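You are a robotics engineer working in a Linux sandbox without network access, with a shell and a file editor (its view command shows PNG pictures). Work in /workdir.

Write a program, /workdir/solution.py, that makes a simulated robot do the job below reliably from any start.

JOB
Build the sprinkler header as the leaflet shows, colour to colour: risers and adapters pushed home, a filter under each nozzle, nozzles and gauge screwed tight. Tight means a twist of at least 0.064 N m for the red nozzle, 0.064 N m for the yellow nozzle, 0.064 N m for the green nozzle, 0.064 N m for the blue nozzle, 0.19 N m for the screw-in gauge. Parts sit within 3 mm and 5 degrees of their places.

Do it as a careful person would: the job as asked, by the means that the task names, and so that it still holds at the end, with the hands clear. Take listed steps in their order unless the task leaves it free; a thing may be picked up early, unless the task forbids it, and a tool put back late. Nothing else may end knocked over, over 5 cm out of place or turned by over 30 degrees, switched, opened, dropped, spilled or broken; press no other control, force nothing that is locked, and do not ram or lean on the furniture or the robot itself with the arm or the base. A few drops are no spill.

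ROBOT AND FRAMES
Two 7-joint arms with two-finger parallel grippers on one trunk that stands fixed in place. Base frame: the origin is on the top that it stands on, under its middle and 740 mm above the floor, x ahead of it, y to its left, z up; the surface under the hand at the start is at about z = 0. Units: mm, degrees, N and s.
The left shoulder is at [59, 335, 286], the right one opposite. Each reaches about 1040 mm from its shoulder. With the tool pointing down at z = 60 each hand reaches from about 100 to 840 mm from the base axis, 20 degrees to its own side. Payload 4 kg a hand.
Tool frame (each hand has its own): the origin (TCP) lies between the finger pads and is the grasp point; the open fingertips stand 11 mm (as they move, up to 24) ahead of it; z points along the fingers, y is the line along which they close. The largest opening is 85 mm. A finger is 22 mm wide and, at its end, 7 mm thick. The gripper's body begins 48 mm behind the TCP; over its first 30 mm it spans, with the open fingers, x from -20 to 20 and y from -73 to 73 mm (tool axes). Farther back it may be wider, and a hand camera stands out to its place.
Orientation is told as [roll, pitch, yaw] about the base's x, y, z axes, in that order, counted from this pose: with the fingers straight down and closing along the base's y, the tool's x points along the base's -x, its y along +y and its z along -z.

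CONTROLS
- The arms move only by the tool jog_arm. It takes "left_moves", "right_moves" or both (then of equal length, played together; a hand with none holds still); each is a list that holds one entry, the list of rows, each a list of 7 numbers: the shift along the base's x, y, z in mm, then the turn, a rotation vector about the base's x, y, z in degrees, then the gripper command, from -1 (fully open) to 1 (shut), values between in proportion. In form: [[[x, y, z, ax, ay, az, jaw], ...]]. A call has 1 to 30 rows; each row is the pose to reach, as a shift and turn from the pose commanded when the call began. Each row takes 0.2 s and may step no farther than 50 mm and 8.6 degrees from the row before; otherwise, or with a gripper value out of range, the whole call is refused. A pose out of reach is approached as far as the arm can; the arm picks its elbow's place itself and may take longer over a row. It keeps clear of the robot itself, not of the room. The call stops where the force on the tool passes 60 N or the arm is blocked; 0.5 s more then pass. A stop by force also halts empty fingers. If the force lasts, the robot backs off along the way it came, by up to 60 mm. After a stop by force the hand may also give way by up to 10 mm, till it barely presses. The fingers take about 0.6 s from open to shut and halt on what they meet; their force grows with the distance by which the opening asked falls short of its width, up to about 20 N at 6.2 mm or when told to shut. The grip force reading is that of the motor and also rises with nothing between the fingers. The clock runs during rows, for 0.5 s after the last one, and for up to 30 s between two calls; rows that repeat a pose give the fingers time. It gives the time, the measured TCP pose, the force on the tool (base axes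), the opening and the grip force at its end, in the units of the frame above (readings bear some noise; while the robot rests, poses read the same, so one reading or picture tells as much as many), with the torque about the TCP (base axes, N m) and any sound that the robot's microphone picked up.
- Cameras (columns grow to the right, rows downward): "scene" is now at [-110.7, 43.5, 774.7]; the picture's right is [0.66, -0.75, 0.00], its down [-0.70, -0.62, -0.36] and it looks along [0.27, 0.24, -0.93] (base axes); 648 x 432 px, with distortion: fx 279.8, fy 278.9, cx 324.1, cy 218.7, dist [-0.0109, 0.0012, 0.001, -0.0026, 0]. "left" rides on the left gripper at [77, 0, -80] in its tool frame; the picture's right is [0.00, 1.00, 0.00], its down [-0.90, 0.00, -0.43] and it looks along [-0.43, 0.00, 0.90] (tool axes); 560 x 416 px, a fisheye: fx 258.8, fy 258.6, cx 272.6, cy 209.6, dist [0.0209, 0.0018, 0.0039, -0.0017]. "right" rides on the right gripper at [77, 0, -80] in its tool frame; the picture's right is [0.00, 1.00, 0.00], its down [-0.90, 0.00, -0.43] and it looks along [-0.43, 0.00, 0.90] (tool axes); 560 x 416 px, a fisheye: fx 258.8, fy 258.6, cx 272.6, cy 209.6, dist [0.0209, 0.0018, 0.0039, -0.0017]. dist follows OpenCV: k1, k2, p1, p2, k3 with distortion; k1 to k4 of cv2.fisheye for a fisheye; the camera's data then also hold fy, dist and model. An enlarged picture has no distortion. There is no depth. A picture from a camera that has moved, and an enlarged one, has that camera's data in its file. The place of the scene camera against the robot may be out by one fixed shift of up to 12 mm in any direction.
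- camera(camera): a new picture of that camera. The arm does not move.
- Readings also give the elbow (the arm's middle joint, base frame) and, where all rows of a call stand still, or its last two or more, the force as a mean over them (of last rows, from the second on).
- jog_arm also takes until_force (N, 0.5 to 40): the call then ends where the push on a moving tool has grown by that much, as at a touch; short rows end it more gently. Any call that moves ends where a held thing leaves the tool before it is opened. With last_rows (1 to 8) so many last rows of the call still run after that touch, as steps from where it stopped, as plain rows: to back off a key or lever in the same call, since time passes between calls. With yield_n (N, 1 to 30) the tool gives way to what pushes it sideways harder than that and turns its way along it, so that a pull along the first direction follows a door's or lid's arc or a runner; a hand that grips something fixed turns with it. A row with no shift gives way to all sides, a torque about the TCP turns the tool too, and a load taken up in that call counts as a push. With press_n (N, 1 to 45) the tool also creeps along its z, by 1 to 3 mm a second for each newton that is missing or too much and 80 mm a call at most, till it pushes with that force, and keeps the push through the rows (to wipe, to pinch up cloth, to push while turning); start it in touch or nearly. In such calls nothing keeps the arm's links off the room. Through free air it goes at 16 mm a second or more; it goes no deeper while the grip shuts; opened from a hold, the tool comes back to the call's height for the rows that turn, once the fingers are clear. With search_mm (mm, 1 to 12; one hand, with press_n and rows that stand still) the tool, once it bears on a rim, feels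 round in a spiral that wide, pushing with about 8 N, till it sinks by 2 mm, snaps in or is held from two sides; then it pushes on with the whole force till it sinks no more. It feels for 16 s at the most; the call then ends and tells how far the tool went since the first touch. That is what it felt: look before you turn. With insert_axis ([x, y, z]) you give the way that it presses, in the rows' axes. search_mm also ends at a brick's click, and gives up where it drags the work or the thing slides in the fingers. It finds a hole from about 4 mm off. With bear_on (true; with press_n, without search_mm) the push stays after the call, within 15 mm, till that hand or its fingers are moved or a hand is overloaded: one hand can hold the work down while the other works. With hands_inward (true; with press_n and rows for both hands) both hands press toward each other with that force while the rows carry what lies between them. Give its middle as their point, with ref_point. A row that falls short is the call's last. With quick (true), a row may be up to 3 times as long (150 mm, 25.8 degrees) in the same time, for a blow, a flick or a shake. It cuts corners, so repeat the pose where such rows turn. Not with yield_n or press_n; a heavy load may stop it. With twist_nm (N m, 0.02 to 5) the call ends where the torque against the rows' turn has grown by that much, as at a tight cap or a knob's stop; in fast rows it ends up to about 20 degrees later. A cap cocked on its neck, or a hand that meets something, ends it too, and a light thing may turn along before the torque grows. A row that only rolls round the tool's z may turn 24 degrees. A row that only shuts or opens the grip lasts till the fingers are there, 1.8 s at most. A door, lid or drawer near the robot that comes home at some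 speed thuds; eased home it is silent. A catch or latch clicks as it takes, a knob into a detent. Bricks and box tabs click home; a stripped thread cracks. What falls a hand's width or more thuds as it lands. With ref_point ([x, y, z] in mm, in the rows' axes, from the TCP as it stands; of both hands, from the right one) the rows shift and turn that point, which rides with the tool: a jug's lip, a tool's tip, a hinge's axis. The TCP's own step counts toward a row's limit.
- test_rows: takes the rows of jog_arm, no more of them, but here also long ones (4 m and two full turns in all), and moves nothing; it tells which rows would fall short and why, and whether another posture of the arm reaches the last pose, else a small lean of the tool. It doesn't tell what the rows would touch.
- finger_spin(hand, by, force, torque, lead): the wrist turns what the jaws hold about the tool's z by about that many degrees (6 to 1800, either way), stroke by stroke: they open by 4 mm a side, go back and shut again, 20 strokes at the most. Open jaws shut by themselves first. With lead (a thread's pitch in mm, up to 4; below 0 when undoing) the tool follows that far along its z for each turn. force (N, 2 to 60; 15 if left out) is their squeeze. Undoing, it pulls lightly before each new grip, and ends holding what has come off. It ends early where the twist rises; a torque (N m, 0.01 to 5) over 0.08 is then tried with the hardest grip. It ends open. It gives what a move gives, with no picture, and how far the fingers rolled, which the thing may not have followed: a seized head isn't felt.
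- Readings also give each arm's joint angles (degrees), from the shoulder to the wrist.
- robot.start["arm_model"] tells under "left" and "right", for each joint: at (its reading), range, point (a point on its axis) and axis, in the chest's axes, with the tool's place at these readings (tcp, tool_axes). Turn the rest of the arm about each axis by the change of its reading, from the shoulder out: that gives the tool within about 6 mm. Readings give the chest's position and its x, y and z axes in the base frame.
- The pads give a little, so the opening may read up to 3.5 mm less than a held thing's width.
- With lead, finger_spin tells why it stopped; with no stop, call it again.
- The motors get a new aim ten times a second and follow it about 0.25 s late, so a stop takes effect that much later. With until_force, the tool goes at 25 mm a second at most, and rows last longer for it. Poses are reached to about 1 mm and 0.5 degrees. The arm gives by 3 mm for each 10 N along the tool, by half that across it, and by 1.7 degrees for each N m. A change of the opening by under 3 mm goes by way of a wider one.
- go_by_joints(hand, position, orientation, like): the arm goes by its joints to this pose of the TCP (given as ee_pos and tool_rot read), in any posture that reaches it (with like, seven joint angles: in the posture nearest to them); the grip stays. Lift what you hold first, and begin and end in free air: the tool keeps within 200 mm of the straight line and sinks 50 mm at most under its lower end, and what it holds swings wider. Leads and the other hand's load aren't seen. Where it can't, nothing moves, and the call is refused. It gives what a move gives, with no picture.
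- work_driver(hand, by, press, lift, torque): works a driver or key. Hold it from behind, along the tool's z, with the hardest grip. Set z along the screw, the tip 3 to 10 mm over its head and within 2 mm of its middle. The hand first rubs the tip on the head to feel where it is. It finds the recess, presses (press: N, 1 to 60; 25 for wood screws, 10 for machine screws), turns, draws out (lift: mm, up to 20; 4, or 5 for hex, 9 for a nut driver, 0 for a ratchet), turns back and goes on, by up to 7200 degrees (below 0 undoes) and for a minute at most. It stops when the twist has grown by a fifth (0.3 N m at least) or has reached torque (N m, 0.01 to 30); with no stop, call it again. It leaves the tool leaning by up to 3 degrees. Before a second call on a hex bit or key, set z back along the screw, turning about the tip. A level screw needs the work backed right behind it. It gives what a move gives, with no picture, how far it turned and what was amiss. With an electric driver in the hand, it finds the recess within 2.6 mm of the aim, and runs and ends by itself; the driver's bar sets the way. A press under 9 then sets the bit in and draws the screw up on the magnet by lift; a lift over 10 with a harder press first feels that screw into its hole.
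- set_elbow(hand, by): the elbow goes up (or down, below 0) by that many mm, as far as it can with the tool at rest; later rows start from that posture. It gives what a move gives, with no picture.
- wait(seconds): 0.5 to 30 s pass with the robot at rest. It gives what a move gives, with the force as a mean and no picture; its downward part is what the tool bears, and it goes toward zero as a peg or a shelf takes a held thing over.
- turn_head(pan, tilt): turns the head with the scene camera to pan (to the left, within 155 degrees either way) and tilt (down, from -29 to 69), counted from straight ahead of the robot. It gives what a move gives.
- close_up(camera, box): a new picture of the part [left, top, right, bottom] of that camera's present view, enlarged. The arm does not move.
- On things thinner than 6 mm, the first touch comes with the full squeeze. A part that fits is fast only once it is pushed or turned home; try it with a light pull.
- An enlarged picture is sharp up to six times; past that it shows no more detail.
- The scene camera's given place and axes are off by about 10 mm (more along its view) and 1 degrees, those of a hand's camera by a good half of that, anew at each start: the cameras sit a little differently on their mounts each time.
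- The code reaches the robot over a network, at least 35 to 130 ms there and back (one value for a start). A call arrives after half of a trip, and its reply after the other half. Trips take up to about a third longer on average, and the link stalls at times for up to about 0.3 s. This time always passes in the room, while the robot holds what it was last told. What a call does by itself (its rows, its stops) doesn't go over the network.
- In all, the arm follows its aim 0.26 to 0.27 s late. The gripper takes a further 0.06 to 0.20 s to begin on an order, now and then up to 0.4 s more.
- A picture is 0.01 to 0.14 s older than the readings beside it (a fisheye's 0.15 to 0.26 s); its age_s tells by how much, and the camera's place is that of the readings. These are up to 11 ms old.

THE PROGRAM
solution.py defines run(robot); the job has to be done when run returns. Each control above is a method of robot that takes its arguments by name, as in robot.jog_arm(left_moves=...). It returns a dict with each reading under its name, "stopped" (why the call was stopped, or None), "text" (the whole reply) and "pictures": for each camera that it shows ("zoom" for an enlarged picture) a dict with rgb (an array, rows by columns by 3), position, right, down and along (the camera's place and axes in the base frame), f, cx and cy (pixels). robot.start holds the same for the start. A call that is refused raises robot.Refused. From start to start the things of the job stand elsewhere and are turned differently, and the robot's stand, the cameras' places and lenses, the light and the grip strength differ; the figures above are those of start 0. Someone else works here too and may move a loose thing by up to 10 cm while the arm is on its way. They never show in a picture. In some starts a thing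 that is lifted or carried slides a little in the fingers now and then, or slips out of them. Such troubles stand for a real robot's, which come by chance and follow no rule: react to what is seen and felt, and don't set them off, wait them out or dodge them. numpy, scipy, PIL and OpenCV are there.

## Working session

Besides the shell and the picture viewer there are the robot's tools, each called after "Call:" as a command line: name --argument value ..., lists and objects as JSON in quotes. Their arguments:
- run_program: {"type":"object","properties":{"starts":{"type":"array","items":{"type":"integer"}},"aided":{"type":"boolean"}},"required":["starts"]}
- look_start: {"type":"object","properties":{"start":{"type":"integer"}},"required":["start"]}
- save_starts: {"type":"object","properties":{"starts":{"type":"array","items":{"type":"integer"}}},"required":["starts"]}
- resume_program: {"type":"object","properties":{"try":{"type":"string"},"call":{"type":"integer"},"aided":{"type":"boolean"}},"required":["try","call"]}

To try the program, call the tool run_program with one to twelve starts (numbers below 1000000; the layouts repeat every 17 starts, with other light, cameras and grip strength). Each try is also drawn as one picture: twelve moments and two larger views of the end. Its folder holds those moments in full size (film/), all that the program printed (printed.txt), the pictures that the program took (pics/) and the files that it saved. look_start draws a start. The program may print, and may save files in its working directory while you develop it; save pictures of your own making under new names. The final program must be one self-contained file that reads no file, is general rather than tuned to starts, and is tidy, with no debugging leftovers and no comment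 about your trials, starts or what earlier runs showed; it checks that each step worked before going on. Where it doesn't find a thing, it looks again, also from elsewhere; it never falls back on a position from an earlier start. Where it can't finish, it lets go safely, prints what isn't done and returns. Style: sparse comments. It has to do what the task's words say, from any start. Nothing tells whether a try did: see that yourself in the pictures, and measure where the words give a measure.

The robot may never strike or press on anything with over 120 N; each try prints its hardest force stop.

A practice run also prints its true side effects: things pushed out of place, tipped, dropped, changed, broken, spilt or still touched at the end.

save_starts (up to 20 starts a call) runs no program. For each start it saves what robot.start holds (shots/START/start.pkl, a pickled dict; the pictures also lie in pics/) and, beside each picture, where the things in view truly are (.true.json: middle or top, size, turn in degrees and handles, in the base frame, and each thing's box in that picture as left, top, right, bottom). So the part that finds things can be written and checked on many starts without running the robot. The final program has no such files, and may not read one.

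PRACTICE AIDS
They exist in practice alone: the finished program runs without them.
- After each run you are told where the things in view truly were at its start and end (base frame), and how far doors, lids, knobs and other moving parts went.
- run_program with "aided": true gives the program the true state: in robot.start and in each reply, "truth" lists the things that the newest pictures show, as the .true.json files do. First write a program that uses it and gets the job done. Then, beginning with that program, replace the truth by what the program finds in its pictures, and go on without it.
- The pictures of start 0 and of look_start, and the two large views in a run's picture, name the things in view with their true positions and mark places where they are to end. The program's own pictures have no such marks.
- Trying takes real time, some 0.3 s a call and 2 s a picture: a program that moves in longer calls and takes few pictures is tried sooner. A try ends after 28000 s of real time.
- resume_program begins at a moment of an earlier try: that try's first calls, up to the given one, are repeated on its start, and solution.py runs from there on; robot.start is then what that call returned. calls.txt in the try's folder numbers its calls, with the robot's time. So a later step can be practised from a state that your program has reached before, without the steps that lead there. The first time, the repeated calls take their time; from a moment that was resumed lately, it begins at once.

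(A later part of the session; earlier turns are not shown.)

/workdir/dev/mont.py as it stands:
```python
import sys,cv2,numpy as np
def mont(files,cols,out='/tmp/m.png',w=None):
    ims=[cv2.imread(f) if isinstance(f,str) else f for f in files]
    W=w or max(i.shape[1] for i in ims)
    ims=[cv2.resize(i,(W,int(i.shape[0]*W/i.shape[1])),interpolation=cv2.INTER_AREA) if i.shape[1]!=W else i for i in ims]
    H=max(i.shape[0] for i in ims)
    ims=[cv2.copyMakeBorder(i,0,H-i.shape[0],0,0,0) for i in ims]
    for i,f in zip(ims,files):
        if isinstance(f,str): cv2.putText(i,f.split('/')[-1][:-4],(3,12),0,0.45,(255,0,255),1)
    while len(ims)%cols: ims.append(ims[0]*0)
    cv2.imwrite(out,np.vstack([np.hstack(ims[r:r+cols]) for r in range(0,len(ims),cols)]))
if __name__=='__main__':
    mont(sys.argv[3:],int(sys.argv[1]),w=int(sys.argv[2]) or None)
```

```bash
cd /workdir; ls; ls dev dev/src runs; cat dev/build.sh; cat dev/src/00_head.py dev/src/10_camera.py
```

```text
__pycache__
dev
pics
runs
shots
solution.py
start0
dev:
bot.py
build.sh
cam.py
data.py
fixes.pkl
last.sh
layouts.pkl
manifolds.pkl
mont.py
src
x.sh

dev/src:
00_head.py
10_camera.py
20_vision.py
25_parts.py
30_arm.py
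40_plan.py

runs:
002_start6
003_start6
004_start6
005_start6
006_start6
007_start6
008_start6
009_start6
010_start6
011_start6
012_start6
013_start6
014_start6
015_start6
016_start14
016_start16
017_start0
017_start1
017_start10
017_start13
017_start15
017_start2
017_start3
017_start31
017_start4
017_start7
#!/bin/bash
# dev/build.sh [extra files...] -> solution.py
cd /workdir; cat dev/src/*.py "$@" > solution.py; python3 -m py_compile solution.py
"""Builds the sprinkler header: gauge, risers, adapters, filters, nozzles.

Lengths are in mm, angles in degrees, forces in N, all in the base frame unless named otherwise.
"""
import itertools
from dataclasses import dataclass, field, replace
from functools import cached_property

import cv2
import numpy as np
from scipy.optimize import least_squares, minimize
from scipy.spatial.transform import Rotation

UP = np.array([0.0, 0.0, 1.0])


class Trouble(Exception):
    """A step did not go as planned."""


def unit(v):
    return v / (np.linalg.norm(v, axis=-1, keepdims=True) + 1e-12)


def heading(degrees):
    return np.array([np.cos(np.radians(degrees)), np.sin(np.radians(degrees)), 0.0])


def at_height(point, z):
    return np.array([point[0], point[1], z], float)


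def turn(rotvec):
    return Rotation.from_rotvec(rotvec, degrees=True).as_matrix()


def angle_between(a, b):
    return np.degrees(np.arccos(np.clip(np.dot(unit(a), unit(b)), -1, 1)))


def segment_distance(points, a, b):
    d = b - a
    t = np.clip((points - a) @ d / (d @ d + 1e-9), 0, 1)
    return np.linalg.norm(points - a - t[..., None] * d, axis=-1)


# ---------------------------------------------------------------- cameras

BENCH_COLOUR = np.float32([128, 160, 132])
# hue, its spread, range of saturation, range of value
PAINTS = {
    'red': (0, 14, (0.42, 2), (0.2, 9)),
    'yellow': (50, 11, (0.5, 2), (0.3, 9)),
    'green': (132, 28, (0.42, 2), (0.2, 9)),
    'blue': (215, 20, (0.42, 2), (0.25, 9)),
    'black': (0, 200, (-1, 0.5), (-1, 0.4)),
    'white': (0, 200, (-1, 0.13), (0.5, 9)),
    'grey': (0, 200, (-1, 0.17), (0.25, 9)),
    'brass': (38, 14, (0.4, 2), (0.25, 9)),
    'bench': (125, 35, (0.12, 0.4), (0.35, 9)),
}


class View:
    """A picture with its camera's geometry; an enlarged one names the `whole` view that it is part of."""

    def __init__(self, picture, fix=np.zeros(6), whole=None):
        self.rgb = np.asarray(picture['rgb'])
        self.size = np.array(self.rgb.shape[1::-1])
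        self.focal = np.array([picture['f'], picture.get('fy', picture['f'])])
        self.centre = np.array([picture['cx'], picture['cy']]) - 0.5
        self.fisheye = picture.get('model') == 'fisheye'
        self.dist = np.array(picture.get('dist', np.zeros(5)), float)
        self.given_axes = Rotation.from_matrix(
            np.array([picture[k] for k in ('right', 'down', 'along')]).T).as_matrix()
        self.mount = whole.mount if whole else (np.array(picture['position']), self.given_axes)
        self.edge_maps = {}
        self.correct(fix)

    def correct(self, fix):
        """Allows for the camera's mounting error: a shift and a turn in its own axes."""
        position, axes = self.mount
        self.fix = fix
        self.eye = position + axes @ fix[:3]
        self.axes = turn(axes @ fix[3:]) @ self.given_axes

    def project(self, points):
        q, k = (np.asarray(points, float) - self.eye) @ self.axes, self.dist
        if self.fisheye:
            r = np.hypot(q[..., 0], q[..., 1]) + 1e-9
            t = np.arctan2(r, q[..., 2])
            m = q[..., :2] * (t * np.polyval([*k[3::-1], 1], t * t) / r)[..., None]
        else:
            x, y = np.moveaxis(np.clip(q[..., :2] / np.maximum(q[..., 2:], 1e-3), -3, 3), -1, 0)
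            r2 = x * x + y * y
            g = 1 + r2 * (k[0] + r2 * k[1])
            m = np.stack([x * g + 2 * k[2] * x * y + k[3] * (r2 + 2 * x * x),
                          y * g + 2 * k[3] * x * y + k[2] * (r2 + 2 * y * y)], -1)
        return m * self.focal + self.centre

    def ray(self, pixels):
        m = (np.asarray(pixels, float) - self.centre) / self.focal
        if self.fisheye:
            t = r = np.linalg.norm(m, axis=-1, keepdims=True) + 1e-9
            for _ in range(8):
                t = r / np.polyval([*self.dist[3::-1], 1], t * t)
            q = np.concatenate([m * np.sin(t) / r, np.cos(t)], -1)
        else:
            m = cv2.undistortPoints(m.reshape(-1, 1, 2), np.eye(3), self.dist).reshape(m.shape)
            q = unit(np.concatenate([m, np.ones_like(m[..., :1])], -1))
        return q @ self.axes.T

    def on_plane(self, pixels, z):
        d = self.ray(pixels)
        return self.eye + d * ((z - self.eye[2]) / np.minimum(d[..., 2:], -1e-3))

    def pixels_per_mm(self, point):
        return self.focal[0] / np.linalg.norm(point - self.eye)

    def shows(self, points, margin=4):
        uv = self.project(points)
        inside = ((uv > margin) & (uv < self.size - margin)).all(-1)
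        return inside & (unit(points - self.eye) @ self.axes[:, 2] > 0.47)

    def edges(self, point):
        """Edge direction as a doubled angle, and the slope of brightness; both level off towards one."""
        blur = float(np.clip(round(0.5 * self.pixels_per_mm(point)) / 2, 0.9, 2.5))
        if blur not in self.edge_maps:
            image = cv2.GaussianBlur(np.sqrt(self.rgb.astype(np.float32) + 8), (0, 0), blur)
            gx, gy = (cv2.Scharr(image, -1, *order, scale=blur / 29) for order in ((1, 0), (0, 1)))
            xx, yy, xy = (gx * gx).sum(2), (gy * gy).sum(2), (gx * gy).sum(2)
            size = np.sqrt(xx + yy) + 1e-6
            slope = np.dstack([gx.mean(2), gy.mean(2)])
            self.edge_maps[blur] = (np.dstack([xx - yy, 2 * xy]) / (size * (size + 0.25))[..., None],
                                    slope / (np.linalg.norm(slope, axis=2, keepdims=True) + 0.25))
        return self.edge_maps[blur]

    @cached_property
    def paints(self):
        """For each paint, how well each pixel agrees with it; the bench serves to balance the colours."""
        image = self.rgb.astype(np.float32)
        pixels = image[::4, ::4].reshape(-1, 3)
        red, green, blue = pixels.T
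        bench = pixels[(green > 1.07 * red) & (green > 1.02 * blue) & (green < 1.9 * red) & (green > 60) & (green < 235)]
        if len(bench) > 200:
            image *= BENCH_COLOUR / np.median(bench, 0)
        hue, saturation, value = cv2.split(cv2.cvtColor(image / 255, cv2.COLOR_RGB2HSV))

        def within(x, low, high, soft):
            return np.clip(np.minimum(x - low, high - x) / soft + 0.5, 0, 1)

        return {name: within((hue - h + 180) % 360, 180 - spread, 180 + spread, 8)
                * within(saturation, *s, 0.08) * within(value, *v, 0.1)
                for name, (h, spread, s, v) in PAINTS.items()}


def lookup(image, pixels):
    """The image's values at an array of pixels; zero outside it."""
    flat = pixels.astype(np.float32).reshape(-1, pixels.shape[-2], 2)
    return cv2.remap(image, flat, None, cv2.INTER_LINEAR).reshape(pixels.shape[:-1] + image.shape[2:])
```

```bash
cd /workdir; cat dev/src/20_vision.py dev/src/25_parts.py
```

```text
# ---------------------------------------------------------------- finding things

def circle_points(z, radius, sense=1):
    a = sense * np.linspace(0, 2 * np.pi, int(radius * 3) + 14, endpoint=False)
    step = sense * 2 * np.pi * radius / len(a)
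    return np.c_[radius * np.cos(a), radius * np.sin(a), z + 0 * a], step * np.c_[-np.sin(a), np.cos(a), 0 * a]


@dataclass(frozen=True)
class Shape:
    """Stacked cylinders (from, to, radius, paint), and circles (height, radius, 1 if lighter inside else -1)."""
    bands: tuple
    circles: tuple = ()
    ground: tuple = ()

    @property
    def length(self):
        return self.bands[-1][1]

    @property
    def radius(self):
        return max(band[2] for band in self.bands)

    def standing_on(self, paint, height):
        """What shows of the shape above a surface of this paint."""
        bands = tuple((max(low, height), high, *rest) for low, high, *rest in self.bands if high > height)
        return Shape(bands, self.circles, (paint, height))

    def hidden(self, points, eye):
        """Whether the shape itself hides points from the eye, all in its own frame."""
        d = eye - points
        d[:, 2] += 1e-6
        nearest = -(points[:, :2] * d[:, :2]).sum(1) / ((d[:, :2] ** 2).sum(1) + 1e-9)
        hidden = np.zeros(len(points), bool)
        for low, high, radius, _ in self.bands:
            enter, leave = np.sort((np.array([[low + 0.1], [high - 0.1]]) - points[:, 2]) / d[:, 2], 0)
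            t = np.clip(nearest, np.maximum(enter, 0), leave)
            hidden |= (leave > 0) & (np.linalg.norm(points[:, :2] + t[:, None] * d[:, :2], axis=1) < radius - 0.1)
        return hidden

    def contours(self, eye):
        """Visible points on the outline and short steps along it."""
        rims = {(z, radius) for low, high, radius, _ in self.bands for z in (low, high)}
        points, steps = map(list, zip(*(circle_points(*rim) for rim in rims)))
        for (low, high, radius, _), side in itertools.product(self.bands, (-1, 1)):
            if np.hypot(*eye[:2]) > radius:
                a = np.arctan2(eye[1], eye[0]) + side * np.arccos(radius / np.hypot(*eye[:2]))
                z = np.arange(low + 1, high, 2)
                points.append(np.c_[radius * np.cos(a) + 0 * z, radius * np.sin(a) + 0 * z, z])
                steps.append(np.tile(2 * UP, (len(z), 1)))
        points, steps = np.vstack(points), np.vstack(steps)
        seen = ~self.hidden(points, eye)
        return points[seen], steps[seen]

    def patches(self, eye):
        """For each paint, visible points on the surface and the area that each shows to the eye."""
        found = {}
        for low, high, radius, paint in self.bands:
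            a, f = (x.ravel() for x in np.meshgrid(np.radians(np.arange(0, 360, 24)), (0.2, 0.5, 0.8)))
            out = np.c_[np.cos(a), np.sin(a), 0 * a]
            disc = out * radius * np.sqrt(f)[:, None]
            points = np.vstack([out * radius + np.outer(low + f * (high - low), UP), disc + low * UP, disc + high * UP])
            normals = np.vstack([out * 2 * (high - low), 0 * out - radius * UP, 0 * out + radius * UP])
            area = (normals * unit(eye - points)).sum(1) * np.pi * radius / len(a)
            seen = (area > 0) & ~self.hidden(points, eye)
            if paint and seen.any():
                found.setdefault(paint, []).append(np.c_[points[seen], area[seen]])
        if self.ground:
            points = circle_points(self.ground[1], self.radius + 5)[0][::2]
            points = points[~self.hidden(points, eye)]
            found.setdefault(self.ground[0], []).append(np.c_[points, np.full(len(points), 8.0)])
        return {paint: np.vstack(rows) for paint, rows in found.items()}


@dataclass
class Match:
    foot: np.ndarray
    axis: np.ndarray
    edge: float
    paint: float
    ring: float

    @property
    def score(self):
        return self.paint * (self.edge + max(self.ring, self.edge))


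def frame_along(axis):
    side = unit(np.cross(axis, [0.0, 1.0, 0.0] if abs(axis[1]) < 0.8 else [1.0, 0.0, 0.0]))
    return np.array([side, np.cross(axis, side), axis]).T


def compare(view, shape, foot, axis, shifts):
    """How well outline, paints and circles agree with the picture, for each shift of their image in pixels."""
    frame = frame_along(axis)
    eye = (view.eye - foot) @ frame
    scores = np.zeros((3, len(shifts)))
    directions, slopes = view.edges(foot)

    def trace(points, steps):
        pixels = view.project(foot + points @ frame.T)
        du, dv = (view.project(foot + (points + 0.01 * steps) @ frame.T) - pixels).T
        return pixels + shifts[:, None], du, dv, np.hypot(du, dv) + 1e-9

    pixels, du, dv, length = trace(*shape.contours(eye))
    weights = np.c_[dv * dv - du * du, -2 * du * dv] / length[:, None] / length.sum()
    scores[0] = np.einsum('knc,nc->k', lookup(directions, pixels), weights)
    patches = shape.patches(eye)
    total = sum(np.sqrt(rows[:, 3].sum()) for rows in patches.values())
    for name, rows in patches.items():
        pixels = view.project(foot + rows[:, :3] @ frame.T) + shifts[:, None]
        scores[1] += lookup(view.paints[name], pixels) @ rows[:, 3] / np.sqrt(rows[:, 3].sum()) / total
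    for circle in shape.circles if eye[2] > shape.length else ():
        pixels, du, dv, length = trace(*circle_points(*circle))
        weights = np.c_[dv, -du] / length.sum() / len(shape.circles)
        scores[2] += np.einsum('knc,nc->k', lookup(slopes, pixels), weights)
    return scores


def square_grid(reach, step):
    line = np.arange(-np.ceil(reach / step), np.ceil(reach / step) + 1) * step
    return np.stack(np.meshgrid(line, line), -1).reshape(-1, 2)


def match(view, shape, foot, reach, axis=UP, normal=UP):
    """The shape's best place within reach of a guess, in the plane through the guess with this normal."""
    pixels = reach * view.pixels_per_mm(foot)
    coarse = max(1.0, pixels / 40)
    for span, step, weights in ((pixels, coarse, (0.5, 1, 1)), (2.5 * coarse, 0.6, (0.5, 0.3, 1)), (0.6, 0.15, (0.3, 0, 1))):
        shifts = square_grid(span, step)
        scores = compare(view, shape, foot, axis, shifts)
        best = np.argmax(weights @ scores)
        top = foot + axis * (shape.length if axis[2] > 0.7 else shape.length / 2)
        ray = view.ray(view.project(top) + shifts[best])
        foot = foot + view.eye + ray * ((top - view.eye) @ normal) / (ray @ normal) - top
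    return Match(foot, axis, *scores[:, best])


SOCKET_TOP, PITCH = 62.5, 70.0
SOCKET = Shape(((SOCKET_TOP - 1, SOCKET_TOP, 14.0, None),), ((SOCKET_TOP, 10.8, -1), (SOCKET_TOP, 14.0, 1)))
PORT = Shape(((60.6, 61.6, 11.2, None),), ((61.6, 6.9, -1),))
# paint, weight, height, places along and across the manifold; it is measured from its middle towards the brass end
MANIFOLD_MARKS = (
    ('white', 1.0, 42, [(s, t) for s in range(-190, 181, 12) if abs(abs(s) - 105) > 14 for t in (-9, 9)]),
    ('black', 0.6, 45, [(s, t) for s in (-105, 105) for t in (-8, 0, 8)]),
    ('brass', 0.6, 40, [(s, t) for s in (195, 203, 211) for t in (-5, 5)]),
    ('bench', 1.0, 28, [(s, t) for s in range(-190, 200, 20) for t in (-30, 30)] + [(-215, 0)]))


def find_manifold(view, around, reach, bearings):
    """(score, middle, bearing of the brass end) where the manifold's paints fit best."""
    cell, border = 4.0, 60
    nx, ny = (int(r / cell) for r in reach)
    x, y = np.meshgrid(*(around[i] + cell * np.arange(-n - border, n + border) for i, n in enumerate((nx, ny))),
                       indexing='ij')
    maps = [lookup(view.paints[paint], view.project(np.dstack([x, y, z + 0 * x])))
            for paint, _, z, _ in MANIFOLD_MARKS]
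    found = []
    for bearing in bearings:
        score = 0
        for layer, (_, weight, _, places) in zip(maps, MANIFOLD_MARKS):
            offsets = np.array(places) @ np.array([heading(bearing), heading(bearing + 90)])[:, :2]
            for i, j in np.rint(offsets / cell).astype(int) + border:
                score = score + layer[i:i + 2 * nx, j:j + 2 * ny] * (weight / len(places))
        i, j = np.add(np.unravel_index(score.argmax(), score.shape), border)
        found.append((score.max(), np.array([x[i, j], y[i, j], 0.0]), bearing))
    return max(found, key=lambda item: item[0])


def outlets(middle, bearing):
    """Where the gauge's port and the four sockets stand on the bench, from the brass end on."""
    return middle + np.outer(np.arange(2, -3, -1) * PITCH, heading(bearing))


def calibrate(views, middle, bearing):
    """The mounting error of a camera and the manifold's place, from pictures of the outlets; None if unsure."""
    shapes = [PORT] + 4 * [SOCKET]
    guesses = [outlets(*find_manifold(view, middle, (50, 50), [bearing])[1:]) for view in views]
    prior = np.array([8, 8, 8, 0.8, 0.8, 0.8, 50, 50, 10])
    start = np.r_[np.zeros(6), middle[:2], bearing]

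    def errors(x):
        places = outlets(at_height(x[6:8], 0), x[8])
        for view in views:
            view.correct(x[:6])
        misses = [(view.project(places[i] + shapes[i].length * UP) - pixel) / view.pixels_per_mm(places[i])
                  for view, i, pixel in sightings]
        return np.r_[np.ravel(misses), 0.15 * (x - start) / prior]

    x = start
    for reach in (14, 4, 2):
        sightings = []
        for view, places in zip(views, guesses):
            for i, (shape, place) in enumerate(zip(shapes, places)):
                top = place + shape.length * UP
                if view.shows(top, 25) and angle_between(view.eye - top, UP) < 48:
                    found = match(view, shape, place, reach)
                    if found.ring > 0.25:
                        sightings.append((view, i, view.project(found.foot + shape.length * UP)))
        if len(sightings) < 8:
            return None
        x = least_squares(errors, x, loss='soft_l1' if reach > 4 else 'cauchy', f_scale=0.3).x
        guesses = len(views) * [outlets(at_height(x[6:8], 0), x[8])]
    misses = np.linalg.norm(errors(x)[:-len(x)].reshape(-1, 2), axis=1)
    return x[:6], at_height(x[6:8], 0), x[8], misses, [i for _,i,_ in sightings]


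# ---------------------------------------------------------------- the parts

ORDER = ('red', 'yellow', 'green', 'blue')
RISER_LENGTH = dict(zip(ORDER, (65.0, 83.0, 101.0, 119.0)))
RACK_TOP = 32.0
RACKED_FOOT = {'riser': 10.0, 'filter': 12.0, 'gauge': 22.0}


def shape_of(kind, colour):
    n = RISER_LENGTH.get(colour, 0)
    return {
        'gauge': Shape(((0, 18, 6.5, 'brass'), (18, 35, 21.3, 'black'), (35, 40, 21.5, 'grey')),
                       ((40, 19.7, 1), (40, 1.6, -1))),
        'riser': Shape(((0, n - 29, 10.7, 'grey'), (n - 29, n - 15, 13.7, colour), (n - 15, n, 7.8, None)),
                       ((n, 5.0, -1),)),
        'adapter': Shape(((0, 22.5, 13.3, colour), (22.5, 39.5, 13.3, 'black'), (39.5, 48, 8.2, 'black')),
                         ((48, 5.6, -1),)),
        'filter': Shape(((0, 21, 5.3, None), (21, 30, 7.0, 'grey'))),
        'nozzle': Shape(((0, 21, 12.1, colour), (21, 25, 8.3, colour)), ((25, 1.8, 1),)),
    }[kind]


def blobs(view, paint, z, least, most):
    """The middles of patches of a paint, taken to lie at height z, whose area in square mm is in range."""
    _, _, stats, pixels = cv2.connectedComponentsWithStats((view.paints[paint] > 0.5).astype(np.uint8))
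    points = view.on_plane(pixels, z)
    areas = stats[:, cv2.CC_STAT_AREA] * (np.linalg.norm(points - view.eye, axis=1) / view.focal[0]) ** 2
    return points[1:][((areas > least) & (areas < most) & view.shows(points))[1:]]


def spot_standing(view, kind, colour, wanted):
    """All that may be this part, standing as it was laid out, at places that are `wanted`."""
    shape, foot = shape_of(kind, colour), RACKED_FOOT.get(kind, 0.0)
    shape = shape.standing_on('brass', RACK_TOP - foot) if foot else shape.standing_on('bench', 0)
    if colour:
        low, high = next(band[:2] for band in shape.bands if band[3] == colour)
        seeds = blobs(view, colour, foot + (low + high) / 2, 25, 2500)
    else:
        seeds = blobs(view, 'white', foot + shape.length, *((60, 500) if kind == 'filter' else (400, 2500)))
    return [match(view, shape, at_height(seed, foot), 14) for seed in seeds if wanted(seed)]
```

```bash
cd /workdir; cat dev/src/30_arm.py dev/src/40_plan.py; cat /tmp/tail.py; cat dev/data.py; cat dev/last.sh
```

```text
# ---------------------------------------------------------------- arms

FLIP = np.diag([-1.0, 1.0, -1.0])
UPPER_ARM, FOREARM, WRIST_TO_TCP, LINK_RADIUS = 420.8, 314.3, 309.5, 48.0
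FULL_GAP, FINGERTIP = 85.0, 23.5


def tool_axes(yaw, tilt=0.0):
    """Fingers down and closing level; a tilt over zero leans the wrist away from the camera's side."""
    angles = np.stack(np.broadcast_arrays(yaw, tilt), -1)
    return Rotation.from_euler('ZY', angles, degrees=True).as_matrix() @ FLIP


def box_points(*ranges):
    grid = np.array(list(itertools.product(
        *(np.linspace(a, b, int(abs(b - a) / 14) + 2) for a, b in ranges))))
    return grid[((grid == grid.min(0)) | (grid == grid.max(0))).sum(1) >= 2]


def hand_points(gap):
    """Points on the outline of the gripper, its camera and the wrist, in the tool frame."""
    half = gap / 2
    knuckle = 64 + 9 * gap / FULL_GAP
    finger = [box_points((-11, 11), (half, half + 8), (FINGERTIP, 16)),
              box_points((-11, 11), (half, half + 14), (15, -20))]
    finger += [box_points((-18, 18), (half, np.interp(z, (20, 60), (half + 16, knuckle))), (-z, -z - 1))
               for z in (22, 34, 46)]
    finger = np.vstack(finger)
    wrist = [at_height(r * heading(a), -z) for z, r in [(80, 38), (100, 38), *((z, 47) for z in range(120, 320, 25))]
             for a in range(0, 360, 20)]
    return np.vstack([finger, finger * [1, -1, 1], wrist,
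                      box_points((-20, 20), (-knuckle, knuckle), (-56, -90)),
                      box_points((-20, 20), (-40, 40), (-47, -48)),
                      box_points((30, 97), (-22, 22), (-76, -115)),
                      box_points((30, 78), (-46, 46), (-122, -174)),
                      box_points((-30, -53), (-25, 25), (-78, -122))])


class Arm:
    def __init__(self, rig, side):
        self.rig, self.side = rig, side
        self.mirror = np.array([1.0, 1.0 if side == 'left' else -1.0, 1.0])
        self.model = {k: np.array(v) for k, v in rig.robot.start['arm_model'][side].items()}
        self.chest = np.array(rig.state['chest position'])
        self.shoulder = at_height(self.model['point'][0], 0) + self.chest
        self.aim = self.position, self.axes
        self.opening = FULL_GAP
        self.load = None
        self.fix = np.zeros(6)
        self.calibrated = False
        self.lens = rig.robot.camera(camera=side)['pictures'][side]
        self.camera_at = (self.lens['position'] - self.position) @ self.axes
        self.camera_axes = self.axes.T @ View(self.lens).axes

    def reading(self, name):
        return np.array(self.rig.state[f'{self.side}_{name}'], float)

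    @property
    def position(self):
        return self.reading('ee_pos')

    @property
    def axes(self):
        return Rotation.from_euler('xyz', self.reading('tool_rot'), degrees=True).as_matrix() @ FLIP

    @property
    def joints(self):
        return self.reading('joint angles')

    @property
    def gap(self):
        return float(self.reading('finger_gap'))

    def solve(self, position, axes):
        """Elbow-up joint angles for one pose or many, and whether they are within range."""
        tool = (axes * self.mirror * self.mirror[:, None]).reshape(-1, 3, 3)
        w = (position - self.shoulder) * self.mirror - WRIST_TO_TCP * tool[:, :, 2]
        span = np.linalg.norm(w, axis=1)
        bend = np.arccos(np.clip((span ** 2 - UPPER_ARM ** 2 - FOREARM ** 2) / (2 * UPPER_ARM * FOREARM), -1, 1))
        swing = np.arctan2(w[:, 1], w[:, 0])
        lean = np.arccos(w[:, 2] / span) - np.arctan2(FOREARM * np.sin(bend), UPPER_ARM + FOREARM * np.cos(bend))
        forearm = Rotation.from_euler('ZY', np.c_[swing, lean + bend]).as_matrix()
        m = forearm.transpose(0, 2, 1) @ tool
        q = np.degrees(np.c_[-swing, lean, 0 * lean, bend, np.arctan2(m[:, 1, 2], m[:, 0, 2]),
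                             np.arccos(np.clip(m[:, 2, 2], -1, 1)), np.arctan2(-m[:, 2, 1], m[:, 2, 0])])
        low, high = self.model['range'].T
        ok = ((q > low + [40, 5, 0, 20, 75, 132, 15]) & (q < high - [40, 5, 0, 1.5, 75, 4, 15])).all(1)
        return (q, ok) if np.ndim(axes) == 3 else (q[0], ok[0])

    def forward(self, joints):
        """TCP, tool axes and the places of shoulder, elbow and wrist at these joint angles."""
        m = self.model
        spin, shift, places = np.eye(3), self.chest, []
        for point, step in zip(m['point'], turn(m['axis'] * (joints - m['at'])[:, None])):
            places.append(spin @ point + shift)
            spin, shift = spin @ step, shift + spin @ (point - step @ point)
        return spin @ m['tcp'] + shift, spin @ m['tool_axes'].T, places[1::2]

    def outline(self):
        points = hand_points(self.opening or self.gap)
        return points if self.load is None else np.vstack([points, self.load.outline()])

    def capsules(self, joints=None):
        tcp, axes, (shoulder, elbow, wrist) = self.forward(self.joints if joints is None else joints)
        return [(at_height(self.shoulder, 0), self.shoulder, LINK_RADIUS), (shoulder, elbow, LINK_RADIUS + 4),
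                (elbow, wrist, LINK_RADIUS), (wrist, tcp, LINK_RADIUS),
                (tcp - 130 * axes[:, 2], tcp - 70 * axes[:, 2], 100.0)]

    def jog(self, rows, **options):
        """Runs rows of shift and turn; gives why they ended early, if they did."""
        jaw = 1 - 2 * self.opening / FULL_GAP
        moves = [[[*map(float, row), float(jaw)] for row in rows]]
        reply = self.rig.call('jog_arm', **{f'{self.side}_moves': moves}, **options)
        stop = reply['stopped'] or ('out of reach' if 'out of reach' in reply['text'] else None)
        if stop or 'press_n' in options:
            self.aim = self.position, self.axes
        else:
            self.aim = self.aim[0] + rows[-1][:3], turn(rows[-1][3:]) @ self.aim[1]
        return stop

    def slide(self, position, axes=None, step=30.0, settle=2, **options):
        shift = position - self.aim[0]
        spin = np.zeros(3) if axes is None else Rotation.from_matrix(axes @ self.aim[1].T).as_rotvec(degrees=True)
        count = int(max(min(np.linalg.norm(shift) / step, 27), np.linalg.norm(spin) / 8)) + 1
        parts = [*np.linspace(0, 1, count + 1)[1:], *[1] * settle]
        return self.jog([np.r_[shift, spin] * p for p in parts], **options)

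    def move(self, position, axes=None, **options):
        stop = self.slide(position, axes, **options)
        if stop:
            raise Trouble(f'the {self.side} arm stopped on its way ({stop})')

    def grip(self, opening):
        self.opening = float(np.clip(opening, 0, FULL_GAP))
        self.jog([np.zeros(6)])

    def swing(self, position, axes):
        angles = Rotation.from_matrix(axes @ FLIP).as_euler('xyz', degrees=True)
        try:
            reply = self.rig.call('go_by_joints', hand=self.side, position=position.tolist(),
                                  orientation=angles.tolist(), like=self.solve(position, axes)[0].tolist())
        except self.rig.robot.Refused as refusal:
            raise Trouble(f'the {self.side} arm cannot go there ({refusal})')
        self.aim = self.position, self.axes
        if reply['stopped'] or np.linalg.norm(self.position - position) > 5:
            raise Trouble(f'the {self.side} arm did not arrive ({reply["stopped"]})')

    def view(self, picture):
        return View({**picture, 'position': self.position + self.axes @ self.camera_at}, self.fix)

    def picture(self):
        return self.view(self.rig.robot.camera(camera=self.side)['pictures'][self.side])

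    def close_up(self, point, radius):
        right, down, along = (self.axes @ self.camera_axes).T
        whole = self.view({**self.lens, 'right': right, 'down': down, 'along': along})
        return self.rig.close_up(self.side, whole, point, radius)


class Rig:
    def __init__(self, robot):
        self.robot = robot
        self.state = robot.start
        self.arms = [Arm(self, side) for side in ('left', 'right')]
        self.scene_fix = np.zeros(6)
        ahead = heading(self.state['head pan, tilt'][0])
        self.mast = [(0 * UP, 10 * UP, 50.0), (80 * UP, 80 * UP + 55 * ahead, 36.0),
                     (80 * UP, 780 * UP - 60 * ahead, 45.0)]

    def call(self, control, **arguments):
        self.state = getattr(self.robot, control)(**arguments)
        return self.state

    def other(self, arm):
        return self.arms[arm is self.arms[0]]

    def scene(self):
        return View(self.robot.camera(camera='scene')['pictures']['scene'], self.scene_fix)

    def close_up(self, camera, whole, point, radius):
        """An enlarged picture of the ball round the point; `whole` is the camera's present view."""
        half = int(np.clip(whole.focal[0] * radius / np.linalg.norm(point - whole.eye), 47, 150))
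        corner = np.clip(whole.project(point) - half, 0, whole.size - 2 * half).astype(int)
        zoom = self.robot.close_up(camera=camera, box=[*corner.tolist(), *(corner + 2 * half).tolist()])
        return View(zoom['pictures']['zoom'], whole.fix, whole)


# ---------------------------------------------------------------- planning

def capsule_gaps(points, capsules):
    """Distances from each point to the surface of each capsule (end, end, radius)."""
    a, b, radius = (np.array(column) for column in zip(*capsules))
    p, d = points[:, None, :a.shape[1]] - a, b - a
    t = np.clip((p * d).sum(-1) / ((d * d).sum(-1) + 1e-9), 0, 1)
    return np.linalg.norm(p - t[..., None] * d, axis=-1) - radius


class Space:
    """What one arm must keep clear of: the robot, and blocks (end, end, radius, top) on the bench."""

    def __init__(self, arm, blocks):
        self.arm = arm
        self.robot = arm.rig.mast + arm.rig.other(arm).capsules()
        self.outlines = [(a[:2], b[:2], radius) for a, b, radius, _ in blocks]
        self.tops = np.array([block[3] for block in blocks])

    def room(self, joints, position, axes, points, headroom=3.0):
        """Sideways room to the things on the bench, and room to the robot."""
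        cloud = position + points @ axes.T
        own = self.arm.capsules(joints)
        links = np.vstack([np.linspace(a, b, 12) for a, b, _ in own[1:3]])
        solid = np.vstack([cloud, links - LINK_RADIUS * UP])
        solid = solid[solid[:, 2] < self.tops.max() + headroom]
        gaps = capsule_gaps(solid, self.outlines)[solid[:, 2:] < self.tops + headroom]
        bench = gaps.min(initial=100.0) if cloud[:, 2].min() > min(headroom, 2.0) else -100.0
        robot = min(capsule_gaps(cloud[::2], self.robot + own[:2]).min(),
                    capsule_gaps(links, self.robot).min() - LINK_RADIUS)
        return bench, robot

    def best_pose(self, poses, points, least=3.0, enough=15.0, since=None):
        """The cheapest (cost, position, axes, joints) of the poses (extra cost, position, axes), or None."""
        extra, positions, axes = (np.array(column) for column in zip(*poses))
        joints, ok = self.arm.solve(positions, axes)
        costs = extra + 0.1 * np.abs(joints - (self.arm.joints if since is None else since)).max(1)
        costs += 0.1 * np.maximum(np.abs(joints[:, 6]) - 120, 0)
        best = None
        for i in sorted(np.flatnonzero(ok), key=lambda i: costs[i]):
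            if best and best[0] < costs[i]:
                break
            bench, robot = self.room(joints[i], positions[i], axes[i], points)
            cost = costs[i] + 4 * max(enough - bench, 0) + max(35 - robot, 0)
            if bench >= least and robot >= 10 and (not best or cost < best[0]):
                best = cost, positions[i], axes[i], joints[i]
        return best

    def route(self, start, goal, points):
        """The lowest heights between which a swing of the joints is clear, or None."""
        (a, a_axes, a_joints), (b, b_axes) = start, goal
        for level in np.arange(min(a[2], b[2]), 521, 20):
            ends = at_height(a, max(a[2], level)), at_height(b, max(b[2], level))
            (first, first_ok), (last, last_ok) = self.arm.solve(ends[0], a_axes), self.arm.solve(ends[1], b_axes)
            if level <= a[2]:
                first, first_ok = a_joints, True
            if not (first_ok and last_ok):
                continue
            rooms = np.array([self.room(q, *self.arm.forward(q)[:2], points, headroom=18.0)
                              for q in np.linspace(first, last, int(np.abs(last - first).max() / 5) + 3)])
            if rooms[:, 0].min() > 12 and rooms[:, 1].min() > min(15, rooms[0, 1] - 2, rooms[-1, 1] - 2):
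                return ends

    def travel(self, position, axes):
        """Up, over and down to the pose, by way of a pose in front of the shoulder if need be."""
        arm, points = self.arm, self.arm.outline()
        here = *arm.aim, arm.joints
        legs = [(self.route(here, (position, axes), points), axes)]
        for out in (-25, 0, 25):
            if all(ends for ends, _ in legs):
                break
            bearing = out * arm.mirror[1]
            via = at_height(arm.shoulder + 300 * heading(bearing), 400), tool_axes(180 + bearing)
            legs = [(self.route(here, via, points), via[1]),
                    (self.route((*via, arm.solve(*via)[0]), (position, axes), points), axes)]
        if not all(ends for ends, _ in legs):
            raise Trouble(f'no clear way for the {arm.side} arm')
        for (first, last), leg_axes in legs:
            if abs(first[2] - arm.aim[0][2]) > 1:
                arm.move(first, settle=0)
            arm.swing(last, leg_axes)
        if last[2] > position[2] + 1:
            arm.move(position, axes)

    def viewpoint(self, point, distance, yaws=range(0, 360, 15)):
        """A pose from which the hand's camera looks steeply down on the point, or None."""
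        arm, poses = self.arm, []
        sight = arm.camera_axes @ unit(np.array([0, -0.1, 1]))
        for yaw, tilt, farther in itertools.product(yaws, (-20, -10, 0, 15, 30, 45, 60), (0, 40, 80)):
            axes = tool_axes(yaw, tilt)
            eye = point - (distance + farther) * axes @ sight
            poses.append((0.4 * abs(tilt - 5) + 0.2 * farther, eye - axes @ arm.camera_at, axes))
        return self.best_pose(poses, arm.outline(), least=20, enough=20)


import pickle
def run(robot):
    np.set_printoptions(precision=1,suppress=True,linewidth=200)
    rig=Rig(robot); L,R=rig.arms
    M=pickle.load(open('/workdir/dev/manifolds.pkl','rb')); 
    key=min(range(17),key=lambda n:np.linalg.norm(np.array(pickle.load(open(f'/workdir/shots/{n}/start.pkl','rb'))['left_ee_pos'])-robot.start['left_ee_pos']))
    m=np.array([*M[key][:2],0.]); Y=np.array([0,1.,0]); X=np.array([1.,0,0])
    blocks=[(m-1000*Y,m+1000*Y,500,135),(m+300*X-1000*Y,m+300*X+1000*Y,90,290),(m+760*Y-1000*X,m+760*Y+1000*X,90,2000)]
    log=[]; truth={}
    def note(tag,a,v):
        log.append((tag,a.side if a else 'scene',a and a.position,a and a.axes,v.picture))
    def park(a):
        y=a.mirror[1]*np.clip(m[1]*a.mirror[1]+450,280,700)
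        sp=Space(a,blocks); p=sp.best_pose([(0,np.array([x,y,400.]),tool_axes(w)) for w in range(0,360,20) for x in (240,280,320)],a.outline()); sp.travel(p[1],p[2])
    try:
        first=L if m[1]>0 else R
        park(rig.other(first))
        for a in (first,rig.other(first)):
            sg=a.mirror[1]; near=m+Y*np.clip(a.shoulder[1]-m[1],-70,70)*(abs(m[1]-a.shoulder[1])>400)
            for tag,p,d,yaws in (('rack',at_height(m+sg*300*Y-50*X,30),330,range(0,360,15)),('mid',at_height(m+sg*70*Y-80*X,30),330,range(0,360,15)),('calA',at_height(near,62),190,range(105,151,15)),('calB',at_height(near,62),190,range(210,256,15))):
                sp=Space(a,blocks); b=sp.viewpoint(p,d,yaws)
                if not b: print(a.side,tag,'none'); continue
                t=rig.state['time']; sp.travel(b[1],b[2]); note(tag,a,a.picture())
                if tag!='mid': note(tag+'z',a,a.close_up(p,90 if tag[0]=='c' else 140))
                pass
            park(a)
        s=rig.scene(); note('scene',None,s); note('leaflet',None,rig.close_up('scene',s,m+235*X+140*UP,300))
    except Trouble as e: print('TROUBLE',e,rig.state['text'][-300:])
    pickle.dump((key,log),open('data.pkl','wb')); print(rig.state['time'])
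import pickle,sys,glob; sys.path.insert(0,'/workdir'); sys.path.insert(0,'/workdir/dev')
import os
_ns={}; exec(''.join(open(f).read() for f in sorted(glob.glob('/workdir/dev/src/*.py'))),globals())
np.set_printoptions(precision=2,suppress=True,linewidth=200)
from mont import mont
M=pickle.load(open('/workdir/dev/manifolds.pkl','rb')); LAY=pickle.load(open('/workdir/dev/layouts.pkl','rb'))
SETS={14:'016',16:'016',0:'017',2:'017',3:'017',4:'017',7:'017',10:'017',15:'017'}
def views(s,fixes=None):
    k,log=pickle.load(open(f'/workdir/runs/{SETS[s]}_start{s}/data.pkl','rb')); out={}
    for tag,side,p,A,pic in log:
        if p is None: out[side,tag]=View(pic); continue
        if tag[-1]=='z':
            w=out[side,tag[:-1]]; v=View(pic,w.fix,w)
        else: v=View({**pic,'position':p+A@[77,0,-80]},fixes[s,side][0] if fixes else np.zeros(6))
        out[side,tag]=v
    return out
import json
def load(f,fix=np.zeros(6)):
    p=json.load(open(f[:-4]+'.json')); p['rgb']=cv2.imread(f)[:,:,::-1].copy(); return View(p,fix)
def draw(im,v,sh,foot,axis=UP,col=(255,0,255),k=1):
    fr=frame_along(axis); P=np.vstack([sh.contours((v.eye-foot)@fr)[0]]+[circle_points(*c)[0] for c in sh.circles])
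    for q in ((v.project(foot+P@fr.T)+.5)*k-.5).round().astype(int):
        if 0<=q[0]<im.shape[1] and 0<=q[1]<im.shape[0]: cv2.circle(im,tuple(q.tolist()),1 if im.shape[0]>500 else 0,col,-1)
#!/bin/bash
cd /workdir; d=$(ls -dt runs/* | head -1); echo $d; cut -c1-${1:-330} $d/printed.txt
```

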